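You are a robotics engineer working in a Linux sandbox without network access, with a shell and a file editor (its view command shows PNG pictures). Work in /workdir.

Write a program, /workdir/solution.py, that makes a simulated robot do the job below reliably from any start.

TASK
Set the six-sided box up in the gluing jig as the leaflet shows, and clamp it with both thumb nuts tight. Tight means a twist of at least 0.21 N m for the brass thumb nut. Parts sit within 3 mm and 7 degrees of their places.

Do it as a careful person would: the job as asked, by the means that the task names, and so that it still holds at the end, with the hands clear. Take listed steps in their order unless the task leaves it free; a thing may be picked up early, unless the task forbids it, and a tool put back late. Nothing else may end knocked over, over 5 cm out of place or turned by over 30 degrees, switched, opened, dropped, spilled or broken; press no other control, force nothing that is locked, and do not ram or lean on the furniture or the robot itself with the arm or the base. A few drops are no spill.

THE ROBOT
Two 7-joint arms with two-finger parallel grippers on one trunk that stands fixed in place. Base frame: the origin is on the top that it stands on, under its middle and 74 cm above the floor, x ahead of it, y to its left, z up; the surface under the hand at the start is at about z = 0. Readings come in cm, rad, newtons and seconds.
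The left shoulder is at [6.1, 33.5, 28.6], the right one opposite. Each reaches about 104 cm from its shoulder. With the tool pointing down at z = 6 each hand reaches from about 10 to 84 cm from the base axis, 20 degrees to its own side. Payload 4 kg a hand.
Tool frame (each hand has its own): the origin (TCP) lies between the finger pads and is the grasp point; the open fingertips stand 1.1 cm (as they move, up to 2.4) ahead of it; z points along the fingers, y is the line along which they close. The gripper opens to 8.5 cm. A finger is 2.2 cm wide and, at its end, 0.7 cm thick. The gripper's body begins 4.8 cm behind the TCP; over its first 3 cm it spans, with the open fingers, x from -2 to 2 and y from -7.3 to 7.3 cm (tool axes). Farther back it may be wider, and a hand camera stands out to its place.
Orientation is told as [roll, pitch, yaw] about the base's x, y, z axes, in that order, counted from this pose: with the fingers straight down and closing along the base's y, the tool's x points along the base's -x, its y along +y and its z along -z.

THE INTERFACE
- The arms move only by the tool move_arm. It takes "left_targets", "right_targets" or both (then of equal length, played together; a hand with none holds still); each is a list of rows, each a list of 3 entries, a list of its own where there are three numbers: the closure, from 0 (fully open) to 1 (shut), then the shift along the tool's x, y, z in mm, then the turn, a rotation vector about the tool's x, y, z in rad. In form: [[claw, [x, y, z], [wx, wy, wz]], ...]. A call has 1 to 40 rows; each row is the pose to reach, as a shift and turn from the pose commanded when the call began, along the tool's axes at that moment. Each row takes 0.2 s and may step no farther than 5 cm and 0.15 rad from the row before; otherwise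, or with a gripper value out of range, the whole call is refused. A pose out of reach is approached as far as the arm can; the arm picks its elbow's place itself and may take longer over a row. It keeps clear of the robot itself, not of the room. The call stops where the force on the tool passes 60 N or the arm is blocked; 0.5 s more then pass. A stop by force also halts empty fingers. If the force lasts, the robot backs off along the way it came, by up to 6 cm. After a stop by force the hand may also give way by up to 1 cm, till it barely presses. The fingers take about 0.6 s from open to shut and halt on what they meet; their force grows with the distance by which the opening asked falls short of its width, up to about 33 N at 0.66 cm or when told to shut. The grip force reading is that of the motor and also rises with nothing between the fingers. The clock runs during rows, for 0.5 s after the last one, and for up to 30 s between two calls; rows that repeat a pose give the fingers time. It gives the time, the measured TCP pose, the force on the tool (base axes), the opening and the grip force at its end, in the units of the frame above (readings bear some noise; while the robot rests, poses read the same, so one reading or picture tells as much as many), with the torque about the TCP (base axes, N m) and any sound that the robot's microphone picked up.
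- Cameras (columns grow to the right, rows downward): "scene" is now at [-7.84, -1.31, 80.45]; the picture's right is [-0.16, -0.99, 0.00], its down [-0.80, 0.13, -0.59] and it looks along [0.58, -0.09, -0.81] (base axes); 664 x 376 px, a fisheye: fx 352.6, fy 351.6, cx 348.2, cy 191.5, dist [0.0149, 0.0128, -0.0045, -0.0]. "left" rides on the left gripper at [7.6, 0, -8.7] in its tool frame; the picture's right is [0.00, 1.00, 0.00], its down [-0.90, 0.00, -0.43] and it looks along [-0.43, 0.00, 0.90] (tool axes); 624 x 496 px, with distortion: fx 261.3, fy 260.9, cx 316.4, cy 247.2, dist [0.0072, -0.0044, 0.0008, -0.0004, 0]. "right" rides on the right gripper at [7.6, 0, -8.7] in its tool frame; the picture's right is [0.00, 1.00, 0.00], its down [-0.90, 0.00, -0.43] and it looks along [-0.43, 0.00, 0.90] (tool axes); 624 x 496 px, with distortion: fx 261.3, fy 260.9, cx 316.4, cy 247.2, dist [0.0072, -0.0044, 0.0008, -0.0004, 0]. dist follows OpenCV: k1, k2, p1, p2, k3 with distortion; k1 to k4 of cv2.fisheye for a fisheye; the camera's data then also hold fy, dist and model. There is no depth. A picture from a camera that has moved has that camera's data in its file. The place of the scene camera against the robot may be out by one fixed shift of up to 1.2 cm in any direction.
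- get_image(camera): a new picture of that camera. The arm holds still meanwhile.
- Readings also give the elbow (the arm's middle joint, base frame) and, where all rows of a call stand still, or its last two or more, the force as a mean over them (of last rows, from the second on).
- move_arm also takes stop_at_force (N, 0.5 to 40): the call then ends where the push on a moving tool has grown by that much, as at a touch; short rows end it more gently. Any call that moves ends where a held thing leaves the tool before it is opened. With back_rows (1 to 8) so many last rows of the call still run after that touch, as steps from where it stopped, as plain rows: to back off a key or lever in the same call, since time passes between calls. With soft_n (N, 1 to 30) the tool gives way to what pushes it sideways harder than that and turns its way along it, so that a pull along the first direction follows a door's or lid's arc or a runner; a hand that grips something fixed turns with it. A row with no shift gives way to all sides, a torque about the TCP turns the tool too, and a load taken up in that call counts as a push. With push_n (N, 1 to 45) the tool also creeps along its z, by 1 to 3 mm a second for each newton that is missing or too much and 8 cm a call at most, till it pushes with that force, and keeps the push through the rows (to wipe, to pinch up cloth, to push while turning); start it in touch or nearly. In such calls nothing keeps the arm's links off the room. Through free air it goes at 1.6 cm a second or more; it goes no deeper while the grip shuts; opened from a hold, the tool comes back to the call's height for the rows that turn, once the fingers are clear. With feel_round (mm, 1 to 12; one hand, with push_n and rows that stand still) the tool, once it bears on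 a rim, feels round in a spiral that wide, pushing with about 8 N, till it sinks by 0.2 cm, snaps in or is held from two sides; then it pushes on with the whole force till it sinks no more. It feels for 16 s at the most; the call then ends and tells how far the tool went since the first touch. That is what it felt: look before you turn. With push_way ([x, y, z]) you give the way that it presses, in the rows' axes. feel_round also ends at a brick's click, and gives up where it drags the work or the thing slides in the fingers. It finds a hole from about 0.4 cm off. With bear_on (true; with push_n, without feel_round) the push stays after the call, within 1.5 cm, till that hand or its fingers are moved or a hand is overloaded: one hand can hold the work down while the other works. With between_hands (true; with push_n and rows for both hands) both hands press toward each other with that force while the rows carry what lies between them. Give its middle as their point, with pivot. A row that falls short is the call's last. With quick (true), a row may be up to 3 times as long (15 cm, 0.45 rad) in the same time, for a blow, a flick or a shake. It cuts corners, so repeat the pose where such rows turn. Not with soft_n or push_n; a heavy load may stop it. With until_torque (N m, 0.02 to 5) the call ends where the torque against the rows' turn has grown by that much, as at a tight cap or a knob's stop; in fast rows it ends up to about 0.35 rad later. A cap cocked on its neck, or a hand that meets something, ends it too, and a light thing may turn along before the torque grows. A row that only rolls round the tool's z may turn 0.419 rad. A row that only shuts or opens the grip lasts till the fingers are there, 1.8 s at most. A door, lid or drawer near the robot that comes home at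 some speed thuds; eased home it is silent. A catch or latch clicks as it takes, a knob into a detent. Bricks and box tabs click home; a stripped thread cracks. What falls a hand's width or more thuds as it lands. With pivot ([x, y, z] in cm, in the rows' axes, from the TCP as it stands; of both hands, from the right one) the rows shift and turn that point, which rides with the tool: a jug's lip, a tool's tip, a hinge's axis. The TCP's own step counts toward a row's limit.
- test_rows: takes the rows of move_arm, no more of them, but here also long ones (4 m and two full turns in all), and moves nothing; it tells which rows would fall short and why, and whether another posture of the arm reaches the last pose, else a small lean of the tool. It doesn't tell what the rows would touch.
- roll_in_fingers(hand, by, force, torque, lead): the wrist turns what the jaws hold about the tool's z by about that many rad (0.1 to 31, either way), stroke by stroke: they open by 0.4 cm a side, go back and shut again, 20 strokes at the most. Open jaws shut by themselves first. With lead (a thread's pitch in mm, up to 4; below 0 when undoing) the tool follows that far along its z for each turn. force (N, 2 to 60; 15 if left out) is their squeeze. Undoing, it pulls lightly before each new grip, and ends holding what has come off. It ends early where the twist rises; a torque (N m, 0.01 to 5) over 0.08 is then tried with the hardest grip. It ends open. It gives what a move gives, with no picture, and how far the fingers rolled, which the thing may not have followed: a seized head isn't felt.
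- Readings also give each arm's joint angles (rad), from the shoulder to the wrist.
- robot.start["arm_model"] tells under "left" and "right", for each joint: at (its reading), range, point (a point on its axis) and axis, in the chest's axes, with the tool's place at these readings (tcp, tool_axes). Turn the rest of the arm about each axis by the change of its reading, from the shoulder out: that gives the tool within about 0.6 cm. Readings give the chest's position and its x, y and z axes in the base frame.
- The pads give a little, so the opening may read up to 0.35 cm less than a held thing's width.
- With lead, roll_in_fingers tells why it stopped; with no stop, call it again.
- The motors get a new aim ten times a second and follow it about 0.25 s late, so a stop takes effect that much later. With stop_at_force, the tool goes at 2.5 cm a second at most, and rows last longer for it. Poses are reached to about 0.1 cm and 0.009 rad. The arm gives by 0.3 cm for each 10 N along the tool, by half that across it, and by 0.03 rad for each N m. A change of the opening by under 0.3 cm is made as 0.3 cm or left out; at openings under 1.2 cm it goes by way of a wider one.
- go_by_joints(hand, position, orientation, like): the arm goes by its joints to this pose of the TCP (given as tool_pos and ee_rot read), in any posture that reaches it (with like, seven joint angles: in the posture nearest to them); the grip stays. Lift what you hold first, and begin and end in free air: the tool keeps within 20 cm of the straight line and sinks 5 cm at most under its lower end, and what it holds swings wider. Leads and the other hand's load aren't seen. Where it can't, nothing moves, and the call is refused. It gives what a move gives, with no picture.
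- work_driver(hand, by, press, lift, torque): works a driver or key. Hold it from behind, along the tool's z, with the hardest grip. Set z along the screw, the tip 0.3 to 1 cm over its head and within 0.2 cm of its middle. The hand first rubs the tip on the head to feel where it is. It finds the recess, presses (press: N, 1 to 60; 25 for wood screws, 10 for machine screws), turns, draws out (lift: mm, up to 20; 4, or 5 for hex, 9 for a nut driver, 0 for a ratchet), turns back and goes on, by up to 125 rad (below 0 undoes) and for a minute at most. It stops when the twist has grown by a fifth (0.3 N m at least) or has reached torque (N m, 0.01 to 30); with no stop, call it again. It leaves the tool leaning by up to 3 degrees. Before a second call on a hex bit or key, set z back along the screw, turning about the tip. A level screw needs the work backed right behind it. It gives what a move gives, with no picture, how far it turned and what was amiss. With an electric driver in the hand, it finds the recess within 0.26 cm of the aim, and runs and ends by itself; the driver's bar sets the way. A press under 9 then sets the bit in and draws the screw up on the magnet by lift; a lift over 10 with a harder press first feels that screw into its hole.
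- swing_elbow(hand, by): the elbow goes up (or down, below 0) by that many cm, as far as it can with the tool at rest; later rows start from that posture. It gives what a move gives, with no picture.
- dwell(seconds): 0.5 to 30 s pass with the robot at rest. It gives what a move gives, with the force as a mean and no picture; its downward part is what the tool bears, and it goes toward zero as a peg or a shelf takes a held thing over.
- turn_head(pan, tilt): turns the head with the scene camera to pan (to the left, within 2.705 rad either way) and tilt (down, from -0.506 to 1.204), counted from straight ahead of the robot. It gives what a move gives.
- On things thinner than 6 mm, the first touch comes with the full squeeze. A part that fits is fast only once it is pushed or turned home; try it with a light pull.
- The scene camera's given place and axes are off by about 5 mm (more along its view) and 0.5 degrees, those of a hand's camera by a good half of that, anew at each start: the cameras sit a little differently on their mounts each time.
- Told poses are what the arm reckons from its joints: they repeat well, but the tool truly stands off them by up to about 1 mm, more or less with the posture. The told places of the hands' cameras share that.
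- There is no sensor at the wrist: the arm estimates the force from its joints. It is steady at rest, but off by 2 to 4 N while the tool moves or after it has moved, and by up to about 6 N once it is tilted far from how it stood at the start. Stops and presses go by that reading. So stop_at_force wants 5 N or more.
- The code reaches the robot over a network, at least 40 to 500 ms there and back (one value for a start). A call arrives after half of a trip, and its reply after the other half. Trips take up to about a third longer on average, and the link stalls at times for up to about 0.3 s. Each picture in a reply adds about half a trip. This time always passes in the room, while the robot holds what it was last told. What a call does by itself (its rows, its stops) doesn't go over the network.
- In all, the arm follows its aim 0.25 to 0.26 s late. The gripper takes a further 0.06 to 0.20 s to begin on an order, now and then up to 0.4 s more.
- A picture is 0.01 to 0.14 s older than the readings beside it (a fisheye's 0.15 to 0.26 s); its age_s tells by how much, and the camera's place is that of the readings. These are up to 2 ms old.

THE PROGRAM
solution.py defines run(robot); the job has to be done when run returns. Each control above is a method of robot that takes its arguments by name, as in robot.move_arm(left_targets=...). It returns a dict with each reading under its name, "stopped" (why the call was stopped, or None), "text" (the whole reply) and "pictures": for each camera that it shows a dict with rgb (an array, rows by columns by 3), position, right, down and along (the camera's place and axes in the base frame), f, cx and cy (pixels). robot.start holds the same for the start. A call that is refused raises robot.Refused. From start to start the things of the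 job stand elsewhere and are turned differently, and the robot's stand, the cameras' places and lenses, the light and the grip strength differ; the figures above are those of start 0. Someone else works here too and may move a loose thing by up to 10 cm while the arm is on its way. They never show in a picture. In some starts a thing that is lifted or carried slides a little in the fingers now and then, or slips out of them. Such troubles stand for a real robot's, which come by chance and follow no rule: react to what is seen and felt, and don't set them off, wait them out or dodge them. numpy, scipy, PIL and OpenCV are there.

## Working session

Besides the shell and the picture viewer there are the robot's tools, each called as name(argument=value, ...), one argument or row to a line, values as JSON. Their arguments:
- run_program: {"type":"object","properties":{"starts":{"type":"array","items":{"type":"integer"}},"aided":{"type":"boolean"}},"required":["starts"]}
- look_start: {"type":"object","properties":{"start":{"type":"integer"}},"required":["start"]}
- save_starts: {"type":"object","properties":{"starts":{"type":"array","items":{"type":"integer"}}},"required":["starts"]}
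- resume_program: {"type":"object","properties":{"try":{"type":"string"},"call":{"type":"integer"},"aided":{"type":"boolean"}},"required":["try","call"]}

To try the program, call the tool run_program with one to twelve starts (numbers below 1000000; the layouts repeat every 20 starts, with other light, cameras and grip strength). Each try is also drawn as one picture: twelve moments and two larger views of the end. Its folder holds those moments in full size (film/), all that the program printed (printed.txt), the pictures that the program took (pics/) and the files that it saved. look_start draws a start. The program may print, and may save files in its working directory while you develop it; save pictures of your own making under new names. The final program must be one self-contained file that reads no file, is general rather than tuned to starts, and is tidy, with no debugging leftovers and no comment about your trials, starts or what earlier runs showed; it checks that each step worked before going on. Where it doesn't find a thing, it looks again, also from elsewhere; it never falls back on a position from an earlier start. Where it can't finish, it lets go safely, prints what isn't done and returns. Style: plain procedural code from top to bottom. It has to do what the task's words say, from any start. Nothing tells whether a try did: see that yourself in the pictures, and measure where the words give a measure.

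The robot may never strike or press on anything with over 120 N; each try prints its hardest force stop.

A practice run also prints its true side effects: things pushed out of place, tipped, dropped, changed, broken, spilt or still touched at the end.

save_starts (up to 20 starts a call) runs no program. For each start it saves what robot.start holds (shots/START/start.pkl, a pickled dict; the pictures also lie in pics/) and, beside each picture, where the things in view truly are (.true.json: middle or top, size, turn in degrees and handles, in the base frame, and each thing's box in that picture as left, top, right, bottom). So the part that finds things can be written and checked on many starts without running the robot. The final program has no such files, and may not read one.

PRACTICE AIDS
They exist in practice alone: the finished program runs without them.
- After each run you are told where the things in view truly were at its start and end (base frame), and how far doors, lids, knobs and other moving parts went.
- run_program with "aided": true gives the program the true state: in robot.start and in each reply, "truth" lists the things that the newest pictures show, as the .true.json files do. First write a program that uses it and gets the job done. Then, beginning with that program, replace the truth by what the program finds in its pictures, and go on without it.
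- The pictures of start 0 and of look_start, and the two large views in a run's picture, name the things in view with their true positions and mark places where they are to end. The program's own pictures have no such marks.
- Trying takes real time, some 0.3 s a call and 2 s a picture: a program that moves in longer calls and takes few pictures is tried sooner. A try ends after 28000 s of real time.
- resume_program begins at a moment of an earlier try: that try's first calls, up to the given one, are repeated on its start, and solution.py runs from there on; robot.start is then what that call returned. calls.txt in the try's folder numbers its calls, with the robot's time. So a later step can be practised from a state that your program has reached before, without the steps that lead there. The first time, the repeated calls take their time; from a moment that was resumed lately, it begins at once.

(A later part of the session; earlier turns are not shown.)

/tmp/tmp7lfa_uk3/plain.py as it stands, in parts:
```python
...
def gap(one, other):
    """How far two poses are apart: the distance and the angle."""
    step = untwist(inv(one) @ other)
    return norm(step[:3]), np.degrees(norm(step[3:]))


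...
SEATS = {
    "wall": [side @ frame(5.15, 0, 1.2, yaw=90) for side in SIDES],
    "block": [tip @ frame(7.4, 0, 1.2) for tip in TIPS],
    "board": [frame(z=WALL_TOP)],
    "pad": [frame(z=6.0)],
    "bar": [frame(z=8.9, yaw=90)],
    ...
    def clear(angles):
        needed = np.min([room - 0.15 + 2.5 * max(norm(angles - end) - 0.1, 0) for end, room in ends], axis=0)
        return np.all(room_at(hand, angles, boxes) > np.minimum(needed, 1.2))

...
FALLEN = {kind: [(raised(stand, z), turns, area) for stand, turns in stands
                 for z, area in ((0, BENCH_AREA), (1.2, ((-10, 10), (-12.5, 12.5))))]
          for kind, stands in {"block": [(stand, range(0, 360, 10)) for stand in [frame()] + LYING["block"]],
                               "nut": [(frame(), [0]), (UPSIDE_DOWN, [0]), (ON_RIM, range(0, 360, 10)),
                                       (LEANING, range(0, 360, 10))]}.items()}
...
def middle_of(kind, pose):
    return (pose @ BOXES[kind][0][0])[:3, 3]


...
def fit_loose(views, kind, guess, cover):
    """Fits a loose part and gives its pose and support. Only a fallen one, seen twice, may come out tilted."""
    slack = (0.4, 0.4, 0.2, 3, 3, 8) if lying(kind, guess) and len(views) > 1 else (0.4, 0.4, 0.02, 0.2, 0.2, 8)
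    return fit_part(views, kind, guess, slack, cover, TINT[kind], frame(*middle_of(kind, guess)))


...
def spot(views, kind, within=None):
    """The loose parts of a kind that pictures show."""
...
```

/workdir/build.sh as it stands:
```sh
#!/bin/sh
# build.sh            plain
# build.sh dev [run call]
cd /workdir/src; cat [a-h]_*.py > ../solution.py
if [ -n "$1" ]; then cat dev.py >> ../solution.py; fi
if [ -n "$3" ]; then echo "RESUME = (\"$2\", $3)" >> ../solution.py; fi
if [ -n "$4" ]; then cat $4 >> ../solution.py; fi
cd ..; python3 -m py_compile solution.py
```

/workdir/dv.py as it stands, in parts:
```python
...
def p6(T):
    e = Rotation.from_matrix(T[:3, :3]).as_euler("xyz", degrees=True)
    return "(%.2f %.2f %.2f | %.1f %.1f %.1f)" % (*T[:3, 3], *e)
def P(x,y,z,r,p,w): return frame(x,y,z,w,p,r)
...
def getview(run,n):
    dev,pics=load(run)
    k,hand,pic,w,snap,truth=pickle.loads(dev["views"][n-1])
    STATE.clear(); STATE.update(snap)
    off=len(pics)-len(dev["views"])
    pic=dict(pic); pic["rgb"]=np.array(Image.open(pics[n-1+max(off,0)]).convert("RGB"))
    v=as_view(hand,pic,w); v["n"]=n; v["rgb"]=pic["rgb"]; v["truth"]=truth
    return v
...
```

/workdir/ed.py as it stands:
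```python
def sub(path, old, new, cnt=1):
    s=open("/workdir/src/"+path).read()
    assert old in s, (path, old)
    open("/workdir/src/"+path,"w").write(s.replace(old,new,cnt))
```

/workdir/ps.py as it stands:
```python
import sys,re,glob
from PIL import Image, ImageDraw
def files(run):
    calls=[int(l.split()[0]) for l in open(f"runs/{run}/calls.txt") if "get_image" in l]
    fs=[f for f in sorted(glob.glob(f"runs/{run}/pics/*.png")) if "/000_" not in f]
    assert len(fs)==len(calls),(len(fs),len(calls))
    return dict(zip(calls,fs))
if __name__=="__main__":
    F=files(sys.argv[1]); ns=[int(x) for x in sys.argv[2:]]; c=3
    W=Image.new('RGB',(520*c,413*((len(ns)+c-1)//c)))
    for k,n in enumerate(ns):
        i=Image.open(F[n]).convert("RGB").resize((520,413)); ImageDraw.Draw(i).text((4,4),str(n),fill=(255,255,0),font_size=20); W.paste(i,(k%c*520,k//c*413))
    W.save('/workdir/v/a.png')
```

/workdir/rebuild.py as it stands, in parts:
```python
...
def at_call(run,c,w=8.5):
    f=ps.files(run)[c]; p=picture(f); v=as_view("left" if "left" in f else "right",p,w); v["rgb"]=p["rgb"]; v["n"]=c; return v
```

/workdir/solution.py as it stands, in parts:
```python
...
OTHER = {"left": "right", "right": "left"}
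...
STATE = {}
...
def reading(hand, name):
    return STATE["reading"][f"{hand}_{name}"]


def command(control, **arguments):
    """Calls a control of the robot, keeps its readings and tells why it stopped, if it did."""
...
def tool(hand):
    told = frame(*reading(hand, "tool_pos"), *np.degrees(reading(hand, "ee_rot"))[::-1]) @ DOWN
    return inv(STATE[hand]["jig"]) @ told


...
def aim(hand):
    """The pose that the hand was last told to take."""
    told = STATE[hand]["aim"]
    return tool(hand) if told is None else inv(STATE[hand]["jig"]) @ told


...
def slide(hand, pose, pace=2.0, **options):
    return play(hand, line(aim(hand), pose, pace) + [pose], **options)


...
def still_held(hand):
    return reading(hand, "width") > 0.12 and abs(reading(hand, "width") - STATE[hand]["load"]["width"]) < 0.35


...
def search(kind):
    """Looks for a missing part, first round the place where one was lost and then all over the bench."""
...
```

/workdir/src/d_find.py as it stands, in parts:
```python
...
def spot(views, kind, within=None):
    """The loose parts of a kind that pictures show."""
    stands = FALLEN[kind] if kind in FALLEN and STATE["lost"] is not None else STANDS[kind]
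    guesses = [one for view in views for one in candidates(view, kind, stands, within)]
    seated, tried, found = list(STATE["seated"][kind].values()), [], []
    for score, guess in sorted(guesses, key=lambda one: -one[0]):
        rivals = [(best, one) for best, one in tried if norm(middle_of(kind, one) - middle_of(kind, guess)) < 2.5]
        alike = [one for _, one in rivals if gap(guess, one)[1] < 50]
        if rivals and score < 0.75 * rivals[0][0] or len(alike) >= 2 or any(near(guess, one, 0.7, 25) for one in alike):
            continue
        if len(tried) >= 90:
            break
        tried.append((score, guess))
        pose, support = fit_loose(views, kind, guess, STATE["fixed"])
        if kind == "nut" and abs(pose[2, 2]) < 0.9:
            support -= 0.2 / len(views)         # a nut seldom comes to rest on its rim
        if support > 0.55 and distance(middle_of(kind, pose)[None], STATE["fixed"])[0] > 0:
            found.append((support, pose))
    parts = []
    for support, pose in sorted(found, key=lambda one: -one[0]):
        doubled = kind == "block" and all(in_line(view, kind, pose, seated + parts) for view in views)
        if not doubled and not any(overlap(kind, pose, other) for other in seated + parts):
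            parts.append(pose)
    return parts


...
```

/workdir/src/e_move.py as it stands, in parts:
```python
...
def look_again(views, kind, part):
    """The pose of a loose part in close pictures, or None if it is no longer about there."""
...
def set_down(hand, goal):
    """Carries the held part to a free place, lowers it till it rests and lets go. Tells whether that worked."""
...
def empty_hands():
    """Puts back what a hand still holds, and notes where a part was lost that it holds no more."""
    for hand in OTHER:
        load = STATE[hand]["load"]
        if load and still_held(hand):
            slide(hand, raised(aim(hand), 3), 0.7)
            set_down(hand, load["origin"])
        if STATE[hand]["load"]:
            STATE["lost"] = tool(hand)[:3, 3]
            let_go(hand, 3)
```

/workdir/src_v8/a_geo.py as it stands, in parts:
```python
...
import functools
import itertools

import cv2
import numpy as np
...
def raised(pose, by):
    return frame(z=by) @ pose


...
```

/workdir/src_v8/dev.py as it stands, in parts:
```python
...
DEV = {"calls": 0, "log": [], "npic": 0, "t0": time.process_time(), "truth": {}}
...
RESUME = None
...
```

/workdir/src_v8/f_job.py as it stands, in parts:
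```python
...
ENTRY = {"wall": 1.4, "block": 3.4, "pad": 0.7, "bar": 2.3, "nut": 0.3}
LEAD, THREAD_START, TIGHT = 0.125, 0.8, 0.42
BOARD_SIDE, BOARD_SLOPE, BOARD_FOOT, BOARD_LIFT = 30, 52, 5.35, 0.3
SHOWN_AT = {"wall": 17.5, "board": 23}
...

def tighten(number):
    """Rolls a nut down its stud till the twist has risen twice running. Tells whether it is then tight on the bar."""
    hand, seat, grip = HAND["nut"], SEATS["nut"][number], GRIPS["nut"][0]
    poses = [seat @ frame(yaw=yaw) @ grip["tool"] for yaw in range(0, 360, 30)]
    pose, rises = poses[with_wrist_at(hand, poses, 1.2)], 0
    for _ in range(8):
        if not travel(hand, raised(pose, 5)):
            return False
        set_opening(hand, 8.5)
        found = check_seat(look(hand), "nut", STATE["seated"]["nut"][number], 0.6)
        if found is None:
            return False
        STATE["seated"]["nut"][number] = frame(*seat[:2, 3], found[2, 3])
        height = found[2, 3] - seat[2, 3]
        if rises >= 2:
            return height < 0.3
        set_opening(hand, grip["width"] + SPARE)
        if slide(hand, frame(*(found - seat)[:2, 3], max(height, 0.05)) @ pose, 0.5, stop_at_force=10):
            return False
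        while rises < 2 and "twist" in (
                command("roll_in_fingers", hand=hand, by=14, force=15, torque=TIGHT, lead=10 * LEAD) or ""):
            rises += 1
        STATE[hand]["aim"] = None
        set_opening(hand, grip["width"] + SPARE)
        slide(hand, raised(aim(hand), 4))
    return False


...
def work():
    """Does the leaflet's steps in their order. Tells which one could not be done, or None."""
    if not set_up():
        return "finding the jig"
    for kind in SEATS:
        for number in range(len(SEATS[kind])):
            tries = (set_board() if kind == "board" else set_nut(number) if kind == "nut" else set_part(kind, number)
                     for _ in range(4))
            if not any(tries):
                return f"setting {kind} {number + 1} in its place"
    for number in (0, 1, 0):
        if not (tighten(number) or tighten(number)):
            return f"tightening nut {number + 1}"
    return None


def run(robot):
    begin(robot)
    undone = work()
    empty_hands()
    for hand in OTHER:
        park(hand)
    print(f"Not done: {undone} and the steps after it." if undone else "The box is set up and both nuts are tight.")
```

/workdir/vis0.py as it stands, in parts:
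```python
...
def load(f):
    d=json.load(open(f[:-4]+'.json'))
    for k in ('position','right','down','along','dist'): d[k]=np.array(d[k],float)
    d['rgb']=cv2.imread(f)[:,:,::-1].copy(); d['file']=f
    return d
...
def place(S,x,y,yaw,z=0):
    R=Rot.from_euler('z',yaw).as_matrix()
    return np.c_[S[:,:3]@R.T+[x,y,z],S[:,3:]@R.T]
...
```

View /workdir/v/a.png

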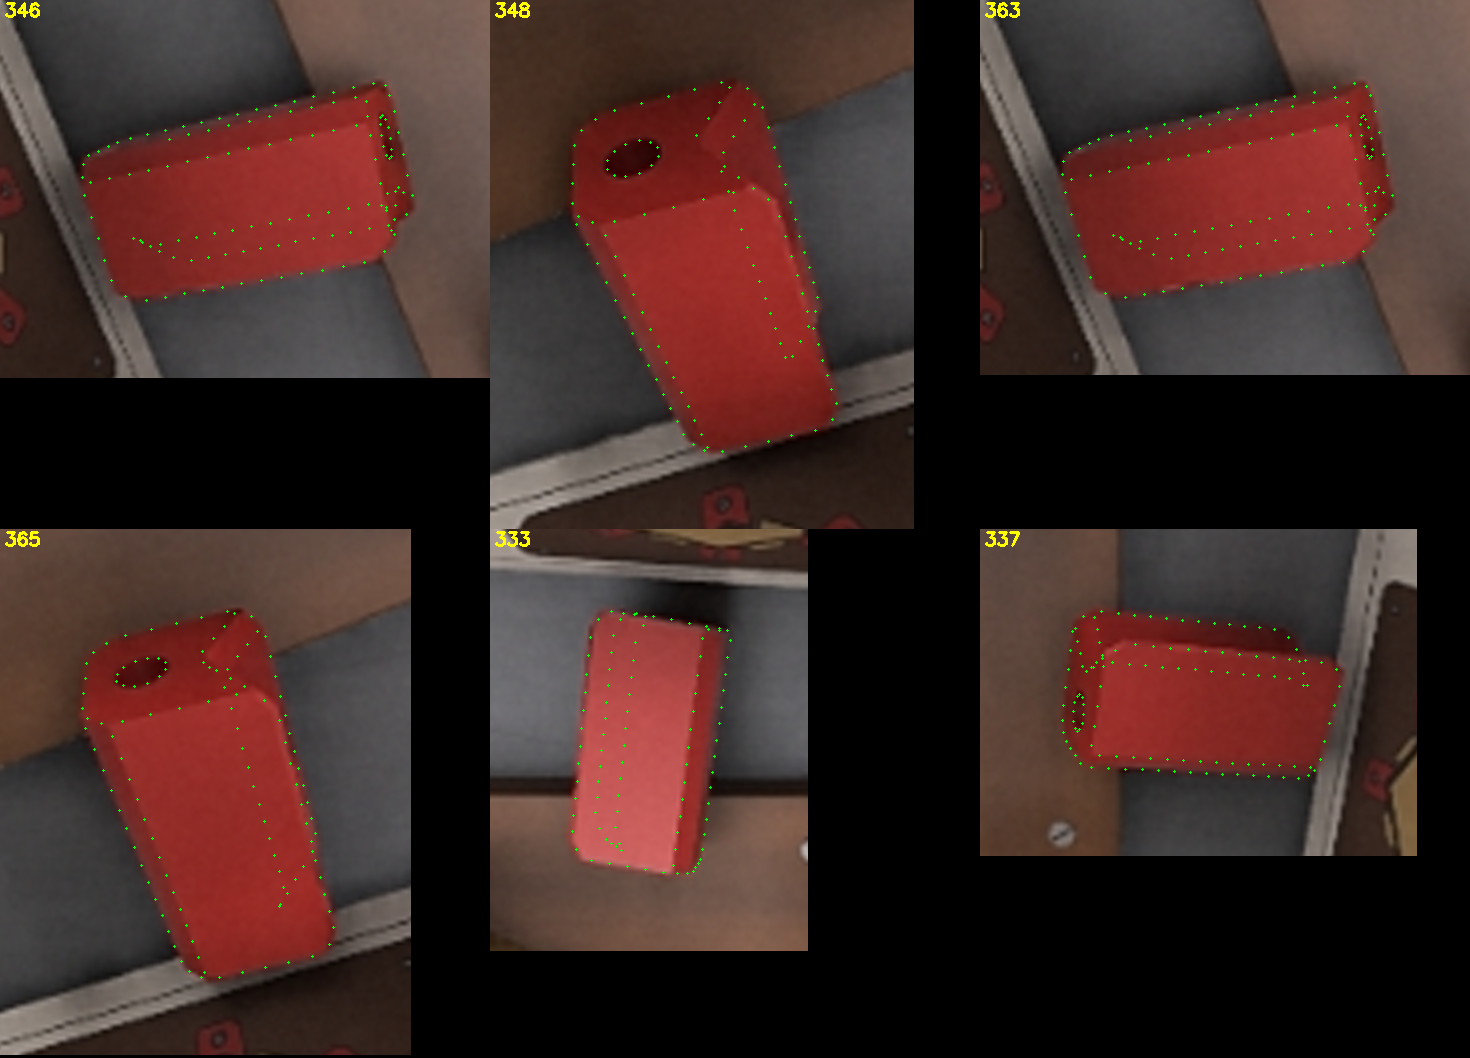

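```bash
cd /workdir && python - <<'E'
from ed import sub
sub("a_geo.py", "import itertools\n", "import itertools\nimport re\n")
sub("f_job.py", "LEAD, THREAD_START, TIGHT = 0.125, 0.8, 0.42\n",
    "LEAD, THREAD_START = 0.125, 0.8\nTWIST_ASKED, TWIST_ENOUGH = 0.42, 0.3       # N m; both well over the 0.21 needed, as the twist is only estimated\n")
sub("f_job.py", '''def tighten(number):
    """Rolls a nut down its stud till the twist has risen twice running. Tells whether it is then tight on the bar."""
''', '''def roll_nut(hand):
    """Rolls the nut between the fingers on. Tells whether it then withstood the twist or made a hard grip slip."""
    stopped = command("roll_in_fingers", hand=hand, by=14, force=15, torque=TWIST_ASKED, lead=10 * LEAD) or ""
    slipped_at = re.search(r"at about (\\d+\\.\\d+) N m", stopped)
    return float(slipped_at[1]) >= TWIST_ENOUGH if slipped_at else "twist" in stopped


def tighten(number):
    """Rolls a nut down its stud till it has withstood the twist twice. Tells whether it is then tight on the bar."""
''')
sub("f_job.py", '''        while rises < 2 and "twist" in (
                command("roll_in_fingers", hand=hand, by=14, force=15, torque=TIGHT, lead=10 * LEAD) or ""):
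''', '''        while rises < 2 and roll_nut(hand):
''')
sub("f_job.py", '''    for number in (0, 1, 0):
        if not (tighten(number) or tighten(number)):
            return f"tightening nut {number + 1}"
    return None
''', '''    tight = {number: tighten(number) or tighten(number) for number in (0, 1, 0)}
    return None if all(tight.values()) else "tightening both nuts"
''')
sub("f_job.py", 'f"Not done: {undone} and the steps after it."', 'f"Not done: {undone}, and any later step."')
sub("e_move.py", '''            set_down(hand, load["origin"])
        if STATE[hand]["load"]:
            STATE["lost"] = tool(hand)[:3, 3]
''', '''            if not set_down(hand, load["origin"]) and still_held(hand):
                slide(hand, raised(aim(hand), -aim(hand)[2, 3]), 0.5, stop_at_force=7)
        if STATE[hand]["load"]:
            print(f"A {load['kind']} has left the fingers out of place.")
            STATE["lost"] = tool(hand)[:3, 3]
''')
E
./build.sh; awk 'length>120' solution.py; grep -n "TIGHT" solution.py
grep -l "MARK search block" runs/0[23]*/log.txt; grep -h -A6 "MARK search block" runs/03*/log.txt | grep "spot pic" | cut -c1-150 | head -40
```

```text
runs/029_start50/log.txt
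runs/029_start51/log.txt
runs/029_start52/log.txt
runs/029_start57/log.txt
runs/032_start69/log.txt
runs/032_start76/log.txt
runs/036_start99/log.txt
[297 698s] spot pic 63 block (9.07 -30.27 -0.03 | 0.0 -0.2 -127.6)
[327 736s] spot pic 66 block (25.18 -43.22 1.23 | 90.1 -0.2 -146.3)
[393 890s] spot pic 77 block (20.49 -34.38 1.31 | 90.6 0.4 44.4)
[305 745s] spot pic 2 block (13.35 -2.54 0.91 | -86.4 89.8 -3.3)
[323 812s] spot pic 6 block (13.27 1.16 1.31 | 90.2 0.9 -4.0)
[362 924s] spot pic 13 block (11.38 -25.40 1.30 | 90.1 0.3 137.9)
[430 1096s] spot pic 22 block (8.16 -18.77 -0.03 | -0.1 -0.1 -179.8)
```

```bash
cd /workdir && cat > y2.py <<'E'
from dv import *
import re,time
from multiprocessing import Pool
def one(run):
    L=open(run+"/log.txt").read(); out=[]
    for m in re.finditer(r"MARK search block\n(?:.*\n)*?.*spot pic (\d+) block (.*)",L):
        n=int(m[1])
        try:
            a=getview(run,n-1); b=getview(run,n)
        except Exception as e:
            out.append(f"{run} {n} {e}"); continue
        if STATE["lost"] is None: continue
        t=time.time(); res=spot([a,b],"block",(STATE["lost"],18)); t=time.time()-t
        out.append(f"{run} pic {n} seated {len(STATE['seated']['block'])} {t:.0f}s\n   old {m[2]}\n   new "+" ".join(p6(p)+"%.2f"%fit_loose([a,b],"block",p,STATE["fixed"])[1] for p in res))
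    return "\n".join(out)
runs=[os.path.dirname(f) for f in sorted(glob.glob("runs/0[23]*/log.txt")) if "MARK search block" in open(f).read()]
with Pool(4) as p:
    for o in p.imap(one,runs): print(o,flush=True)
E
nproc; OMP_NUM_THREADS=1 OPENBLAS_NUM_THREADS=1 python y2.py
cat > y3.py <<'E'
from rebuild import *
run="041_start136"
STATE.clear(); STATE.update(pickle.load(open("y1.pkl","rb")))
STATE["loose"]["block"]=[]; STATE["loose"]["wall"]=[]
STATE["seated"]["wall"]=dict(enumerate(SEATS["wall"])); STATE["seated"]["block"]=dict(enumerate(SEATS["block"][:5]))
STATE["lost"]=np.array([10,-8,10.])
for c in (341,358,436,438,440,442,444,446,448,450,454,456):
    v=at_call(run,c); print(c,[(middle_of("block",p),"%.2f"%fit_loose([v],"block",p,STATE["fixed"])[1]) for p in spot([v],"block")],flush=True)
E
python y3.py
```

```text
2
runs/029_start50 65 list index out of range
runs/029_start50 71 list index out of range
runs/029_start51 63 list index out of range
runs/029_start51 78 list index out of range
runs/029_start51 82 list index out of range
runs/029_start52 75 list index out of range
runs/029_start57 58 list index out of range
runs/029_start57 69 list index out of range
runs/032_start69 pic 63 seated 5 3s
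   old (9.07 -30.27 -0.03 | 0.0 -0.2 -127.6)
   new (9.07 -30.27 -0.03 | 0.0 -0.2 -127.6)0.87
runs/032_start76 pic 66 seated 4 5s
   old (25.18 -43.22 1.23 | 90.1 -0.2 -146.3)
   new (25.18 -43.22 1.24 | 90.1 -0.2 -146.2)0.89
runs/032_start76 pic 77 seated 5 4s
   old (20.49 -34.38 1.31 | 90.6 0.4 44.4)
   new (20.48 -34.38 1.31 | 90.6 0.4 44.4)0.96
runs/036_start99 pic 2 seated 5 13s
   old (13.35 -2.54 0.91 | -86.4 89.8 -3.3)
   new (14.01 2.92 0.91 | 55.2 89.8 -41.7)0.84
runs/036_start99 pic 6 seated 5 15s
   old (13.27 1.16 1.31 | 90.2 0.9 -4.0)
   new (12.49 -4.30 1.70 | 56.5 -89.7 -150.6)0.60
runs/036_start99 pic 13 seated 5 6s
   old (11.38 -25.40 1.30 | 90.1 0.3 137.9)
   new (11.38 -25.40 1.29 | 90.1 0.4 137.9)0.78
runs/036_start99 pic 22 seated 5 9s
   old (8.16 -18.77 -0.03 | -0.1 -0.1 -179.8)
   new (8.16 -18.77 -0.03 | -0.1 -0.1 -179.8)0.81
341 []
358 []
436 [(array([11.63, -7.28,  1.9 ]), '0.75')]
438 [(array([11.69, -7.31,  2.2 ]), '0.86')]
440 [(array([11.74, -7.25,  2.  ]), '0.65')]
442 [(array([11.83, -7.25,  1.91]), '0.89')]
444 []
446 [(array([11.71, -7.08,  1.9 ]), '0.88')]
448 []
450 [(array([11.66, -7.57,  2.2 ]), '0.79')]
454 []
456 []
```

```bash
cd /workdir && grep -n -B3 -A8 "spot pic 6 block" runs/036_start99/log.txt | cut -c1-200; cat > y4.py <<'E'
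from dv import *
run="runs/036_start99"
a=getview(run,5); b=getview(run,6)
full=list(FALLEN["block"])
for name,st in (("old",full[:8]),("new",full)):
    FALLEN["block"]=st
    res=spot([a,b],"block",(STATE["lost"],18))
    print(name,[(p6(p),middle_of("block",p),"%.2f"%fit_loose([a,b],"block",p,STATE["fixed"])[1]) for p in res])
old=P(13.27,1.16,1.31,90.2,0.9,-4.0); print(fit_loose([a,b],"block",old,STATE["fixed"])[1])
c=getview(run,7); d=getview(run,8); STATE["loose"]["block"]=res
q=look_again([c,d],"block",res[0]); print(p6(q),middle_of("block",q),-q[:3,0],-old[:3,0],middle_of("block",old))
E
python y4.py
```

```text
6-[316 800s] move_arm right (13.32 0.20 9.46 | -179.6 -10.2 -7.0) [0.5, 0.9, 0.1] [-0.24, -0.06, -0.02] 3.11 row 4 (right hand): the held thing left the tool; the comman 
7-[316 800s] pick right block False width 3.11 part (13.35 -2.54 0.91 | -86.4 89.8 -3.3) grip (-1.52 0.35 2.75 | -90.0 -0.0 80.0)
8-[318 803s] MARK search block
9:[323 812s] spot pic 6 block (13.27 1.16 1.31 | 90.2 0.9 -4.0)
10-[324 827s] plan_shift block right cost 2.6 goal (12.50 -17.25 1.30 | 90.0 0.0 -0.0)
11-[328 857s] look_again block pic 7 support 0.88 at (13.25 1.17 1.26 | 88.8 1.3 -3.7) -> (13.25 1.17 1.26 | 88.8 1.3 -3.7) moved 0.05 1.5
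12-[334 868s] pick right block True width 5.53 part (13.27 1.16 1.31 | 90.2 0.9 -4.0) grip (-0.85 1.12 2.75 | 90.0 0.0 -170.0)
13-[336 871s] TRUE held red corner block off in part axes [-0.04  0.05  0.  ] tilt 89 yaw 0.0 believed (49.54 -28.25 5.26 | 90.1 0.2 0.1)
14-[336 871s] measure_grip right True pic 9 support 0.67 change in part frame (-0.01 0.00 0.03 | 0.0 0.0 1.2)
15-[339 879s] lower_into True off (0.07 0.04 -0.01 | -0.2 -0.1 0.2) force [0.3, 0.0, 5.5]
16-[341 882s] set_down True
17-[342 886s] plan_shift block right cost 2.5 goal (12.00 -28.00 5.50 | 180.0 0.0 -60.0)
old [('(13.27 1.16 1.31 | 90.2 0.9 -4.0)', array([12.58, -1.55,  1.31]), '0.90')]
new [('(12.49 -4.30 1.70 | 56.5 -89.7 -150.6)', array([12.69, -1.55,  1.21]), '0.60')]
0.9096045197740112
(12.90 -4.32 1.38 | -91.3 1.3 -3.7) [12.57 -1.54  1.33] [-1.    0.06  0.02] [-1.    0.07  0.02] [12.58 -1.55  1.31]
```

```bash
cd /workdir && python - <<'E'
from ed import sub
sub("d_find.py", "if gap(guess, one)[1] < 50]", "if gap(guess, one)[1] < 50 and abs(guess[2, 2] - one[2, 2]) < 0.1]")
E
export OMP_NUM_THREADS=1 OPENBLAS_NUM_THREADS=1; (python y4.py; python y1.py | grep -v again; python y3.py) > v/o1.txt & python y2.py | grep -v "out of range"; wait; cat v/o1.txt
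```

```text
runs/032_start69 pic 63 seated 5 4s
   old (9.07 -30.27 -0.03 | 0.0 -0.2 -127.6)
   new (9.07 -30.27 -0.03 | 0.0 -0.2 -127.6)0.87
runs/032_start76 pic 66 seated 4 7s
   old (25.18 -43.22 1.23 | 90.1 -0.2 -146.3)
   new (25.18 -43.22 1.24 | 90.1 -0.2 -146.2)0.89
runs/032_start76 pic 77 seated 5 7s
   old (20.49 -34.38 1.31 | 90.6 0.4 44.4)
   new (20.48 -34.38 1.31 | 90.6 0.4 44.4)0.96
runs/036_start99 pic 2 seated 5 16s
   old (13.35 -2.54 0.91 | -86.4 89.8 -3.3)
   new (14.01 2.92 0.91 | 55.2 89.8 -41.7)0.84
runs/036_start99 pic 6 seated 5 14s
   old (13.27 1.16 1.31 | 90.2 0.9 -4.0)
   new (13.27 1.16 1.31 | 90.2 0.9 -4.0)0.90
runs/036_start99 pic 13 seated 5 6s
   old (11.38 -25.40 1.30 | 90.1 0.3 137.9)
   new (11.38 -25.40 1.29 | 90.1 0.4 137.9)0.78
runs/036_start99 pic 22 seated 5 12s
   old (8.16 -18.77 -0.03 | -0.1 -0.1 -179.8)
   new (8.16 -18.77 -0.03 | -0.1 -0.1 -179.8)0.81
old [('(13.27 1.16 1.31 | 90.2 0.9 -4.0)', array([12.58, -1.55,  1.31]), '0.90')]
new [('(13.27 1.16 1.31 | 90.2 0.9 -4.0)', array([12.58, -1.55,  1.31]), '0.90')]
0.9096045197740112
(13.24 1.17 1.26 | 88.7 1.4 -3.7) [12.57 -1.54  1.33] [-1.    0.06  0.02] [-1.    0.07  0.02] [12.58 -1.55  1.31]
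333 335 13s 1
    mid [11.73 -7.24  2.04] axis [-0.95  0.16  0.28] notch [ 0.16  0.99 -0.03] 0.90
335 337 12s 1
    mid [11.75 -7.24  1.99] axis [-0.95  0.16  0.27] notch [ 0.15  0.99 -0.05] 0.85
337 339 17s 1
    mid [11.75 -7.23  2.04] axis [-0.95  0.16  0.27] notch [ 0.16  0.99 -0.04] 0.86
350 352 11s 1
    mid [11.75 -7.24  2.03] axis [-0.95  0.16  0.27] notch [ 0.16  0.99 -0.03] 0.91
352 354 12s 1
    mid [11.74 -7.24  1.98] axis [-0.95  0.16  0.27] notch [ 0.15  0.99 -0.05] 0.87
354 356 11s 1
    mid [11.74 -7.24  2.05] axis [-0.95  0.17  0.28] notch [ 0.17  0.99 -0.02] 0.81
343 None 11s 1
    mid [11.79 -6.88  1.9 ] axis [ 0.95 -0.2  -0.24] notch [-0.2  -0.98 -0.  ] 0.83
360 None 10s 1
    mid [11.71 -7.11  1.9 ] axis [-0.95  0.17  0.24] notch [ 0.18  0.98 -0.  ] 0.86
341 []
358 []
436 [(array([11.63, -7.28,  1.9 ]), '0.75')]
438 [(array([11.75, -7.17,  1.91]), '1.00')]
440 [(array([11.76, -7.25,  1.91]), '0.69')]
442 [(array([11.83, -7.25,  1.91]), '0.89')]
444 []
446 [(array([11.71, -7.08,  1.9 ]), '0.88')]
448 []
450 [(array([11.66, -7.57,  2.2 ]), '0.79')]
454 []
456 []
```

```bash
cd /workdir && cat > extra136.py <<'E'
def _resume(robot):
    STATE.clear(); STATE.update(pickle.load(open("/workdir/y1.pkl", "rb")), robot=robot, reading=robot.start)
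    STATE["loose"]["block"] = []; STATE["loose"]["wall"] = []
    STATE["seated"]["wall"] = dict(enumerate(SEATS["wall"])); STATE["seated"]["block"] = dict(enumerate(SEATS["block"][:5]))
    STATE["lost"] = tool("right")[:3, 3]
    DEV["calls"] = RESUME[1]
    for h in OTHER: STATE[h].update(aim=None, load=None, opening=reading(h, "width"))
E
./build.sh dev 041_start136 331 ../extra136.py && tail -12 solution.py | head -5; sed -n 326,334p runs/041_start136/calls.txt
```

```text
            kind = fixed or a[0]; number = a[-1] if a else 0
            return number in STATE["seated"][kind] or inner(*a)
        return outer
    globals()[_n] = _skipping(globals()[_n], _k)
RESUME = ("041_start136", 331)
326 789.8 s move_arm
327 790.9 s go_by_joints
328 793.4 s go_by_joints
329 794.9 s move_arm
330 796.1 s move_arm
331 797.6 s move_arm
332 802.6 s go_by_joints
333 802.8 s get_image
334 807.7 s go_by_joints
```

resume_program(
  try="041_start136",
  call=331,
)

```text
start 136: the program ran to its end; ended at 1848 s after 230 calls; force stops 0; side effects: none; picture: runs/044_start136/film.png
truly, at the start (base frame, cm): small wall board middle [21.0, 18.5, 2.9], turned -90.0 degrees; small wall board middle [24.6, 18.5, 2.9], turned -90.0 degrees; small wall board middle [28.2, 18.5, 2.9], turned -90.0 degrees; small wall board middle [31.8, 18.5, 2.9], turned -90.0 degrees; small wall board middle [35.4, 18.5, 2.9], turned -90.0 degrees; small wall board middle [39.0, 18.5, 2.9], turned -90.0 degrees; red corner block middle [11.4, -2.5, 2.8], turned 41.0 degrees; red corner block middle [30.6, -51.3, 2.8], turned 122.0 degrees; red corner block middle [43.0, -30.7, 2.8], turned -140.0 degrees; red corner block middle [29.2, -27.6, 2.8], turned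 -95.0 degrees; red corner block middle [34.2, -32.0, 2.8], turned 76.0 degrees; red corner block middle [25.5, -42.9, 2.8], turned 101.0 degrees; six-sided bottom board middle [23.0, 32.5, 5.9], turned 180.0 degrees; pressing pad middle [39.1, 33.8, 1.5], turned 95.0 degrees; green clamp bar middle [18.5, -17.5, 0.7], turned -11.0 degrees; brass thumb nut middle [14.4, -30.3, 0.9], turned 131.0 degrees
truly, at the end (base frame, cm): small wall board middle [27.0, -6.1, 3.4], turned 0.0 degrees; small wall board middle [31.5, -3.6, 3.4], turned 60.0 degrees; red corner block middle [30.5, -7.0, 4.0], turned -60.0 degrees; red corner block middle [20.1, -1.0, 4.0], turned 178.0 degrees; red corner block middle [23.5, -7.0, 4.0], turned -120.0 degrees; red corner block middle [30.5, 5.0, 4.0], turned 59.0 degrees; red corner block middle [33.9, -1.0, 4.0], turned 0.0 degrees; red corner block middle [23.6, 5.0, 4.0], turned 120.0 degrees; six-sided bottom board middle [26.9, -1.1, 5.8], turned 90.0 degrees; pressing pad middle [27.0, -1.0, 7.4], turned 30.0 degrees; green clamp bar middle [27.1, -1.0, 9.6], turned -90.0 degrees; brass thumb nut middle [27.0, 8.8, 11.1], turned 54.0 degrees; brass thumb nut middle [27.0, -10.8, 11.1], turned -66.0 degrees; grey floor board middle [41.5, 50.0, 6.1], turned 0.0 degrees; small iron weight middle [31.5, 46.1, 2.2], turned -90.0 degrees; small iron weight middle [31.5, 52.4, 2.2], turned -90.0 degrees
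The box is set up and both nuts are tight.
```

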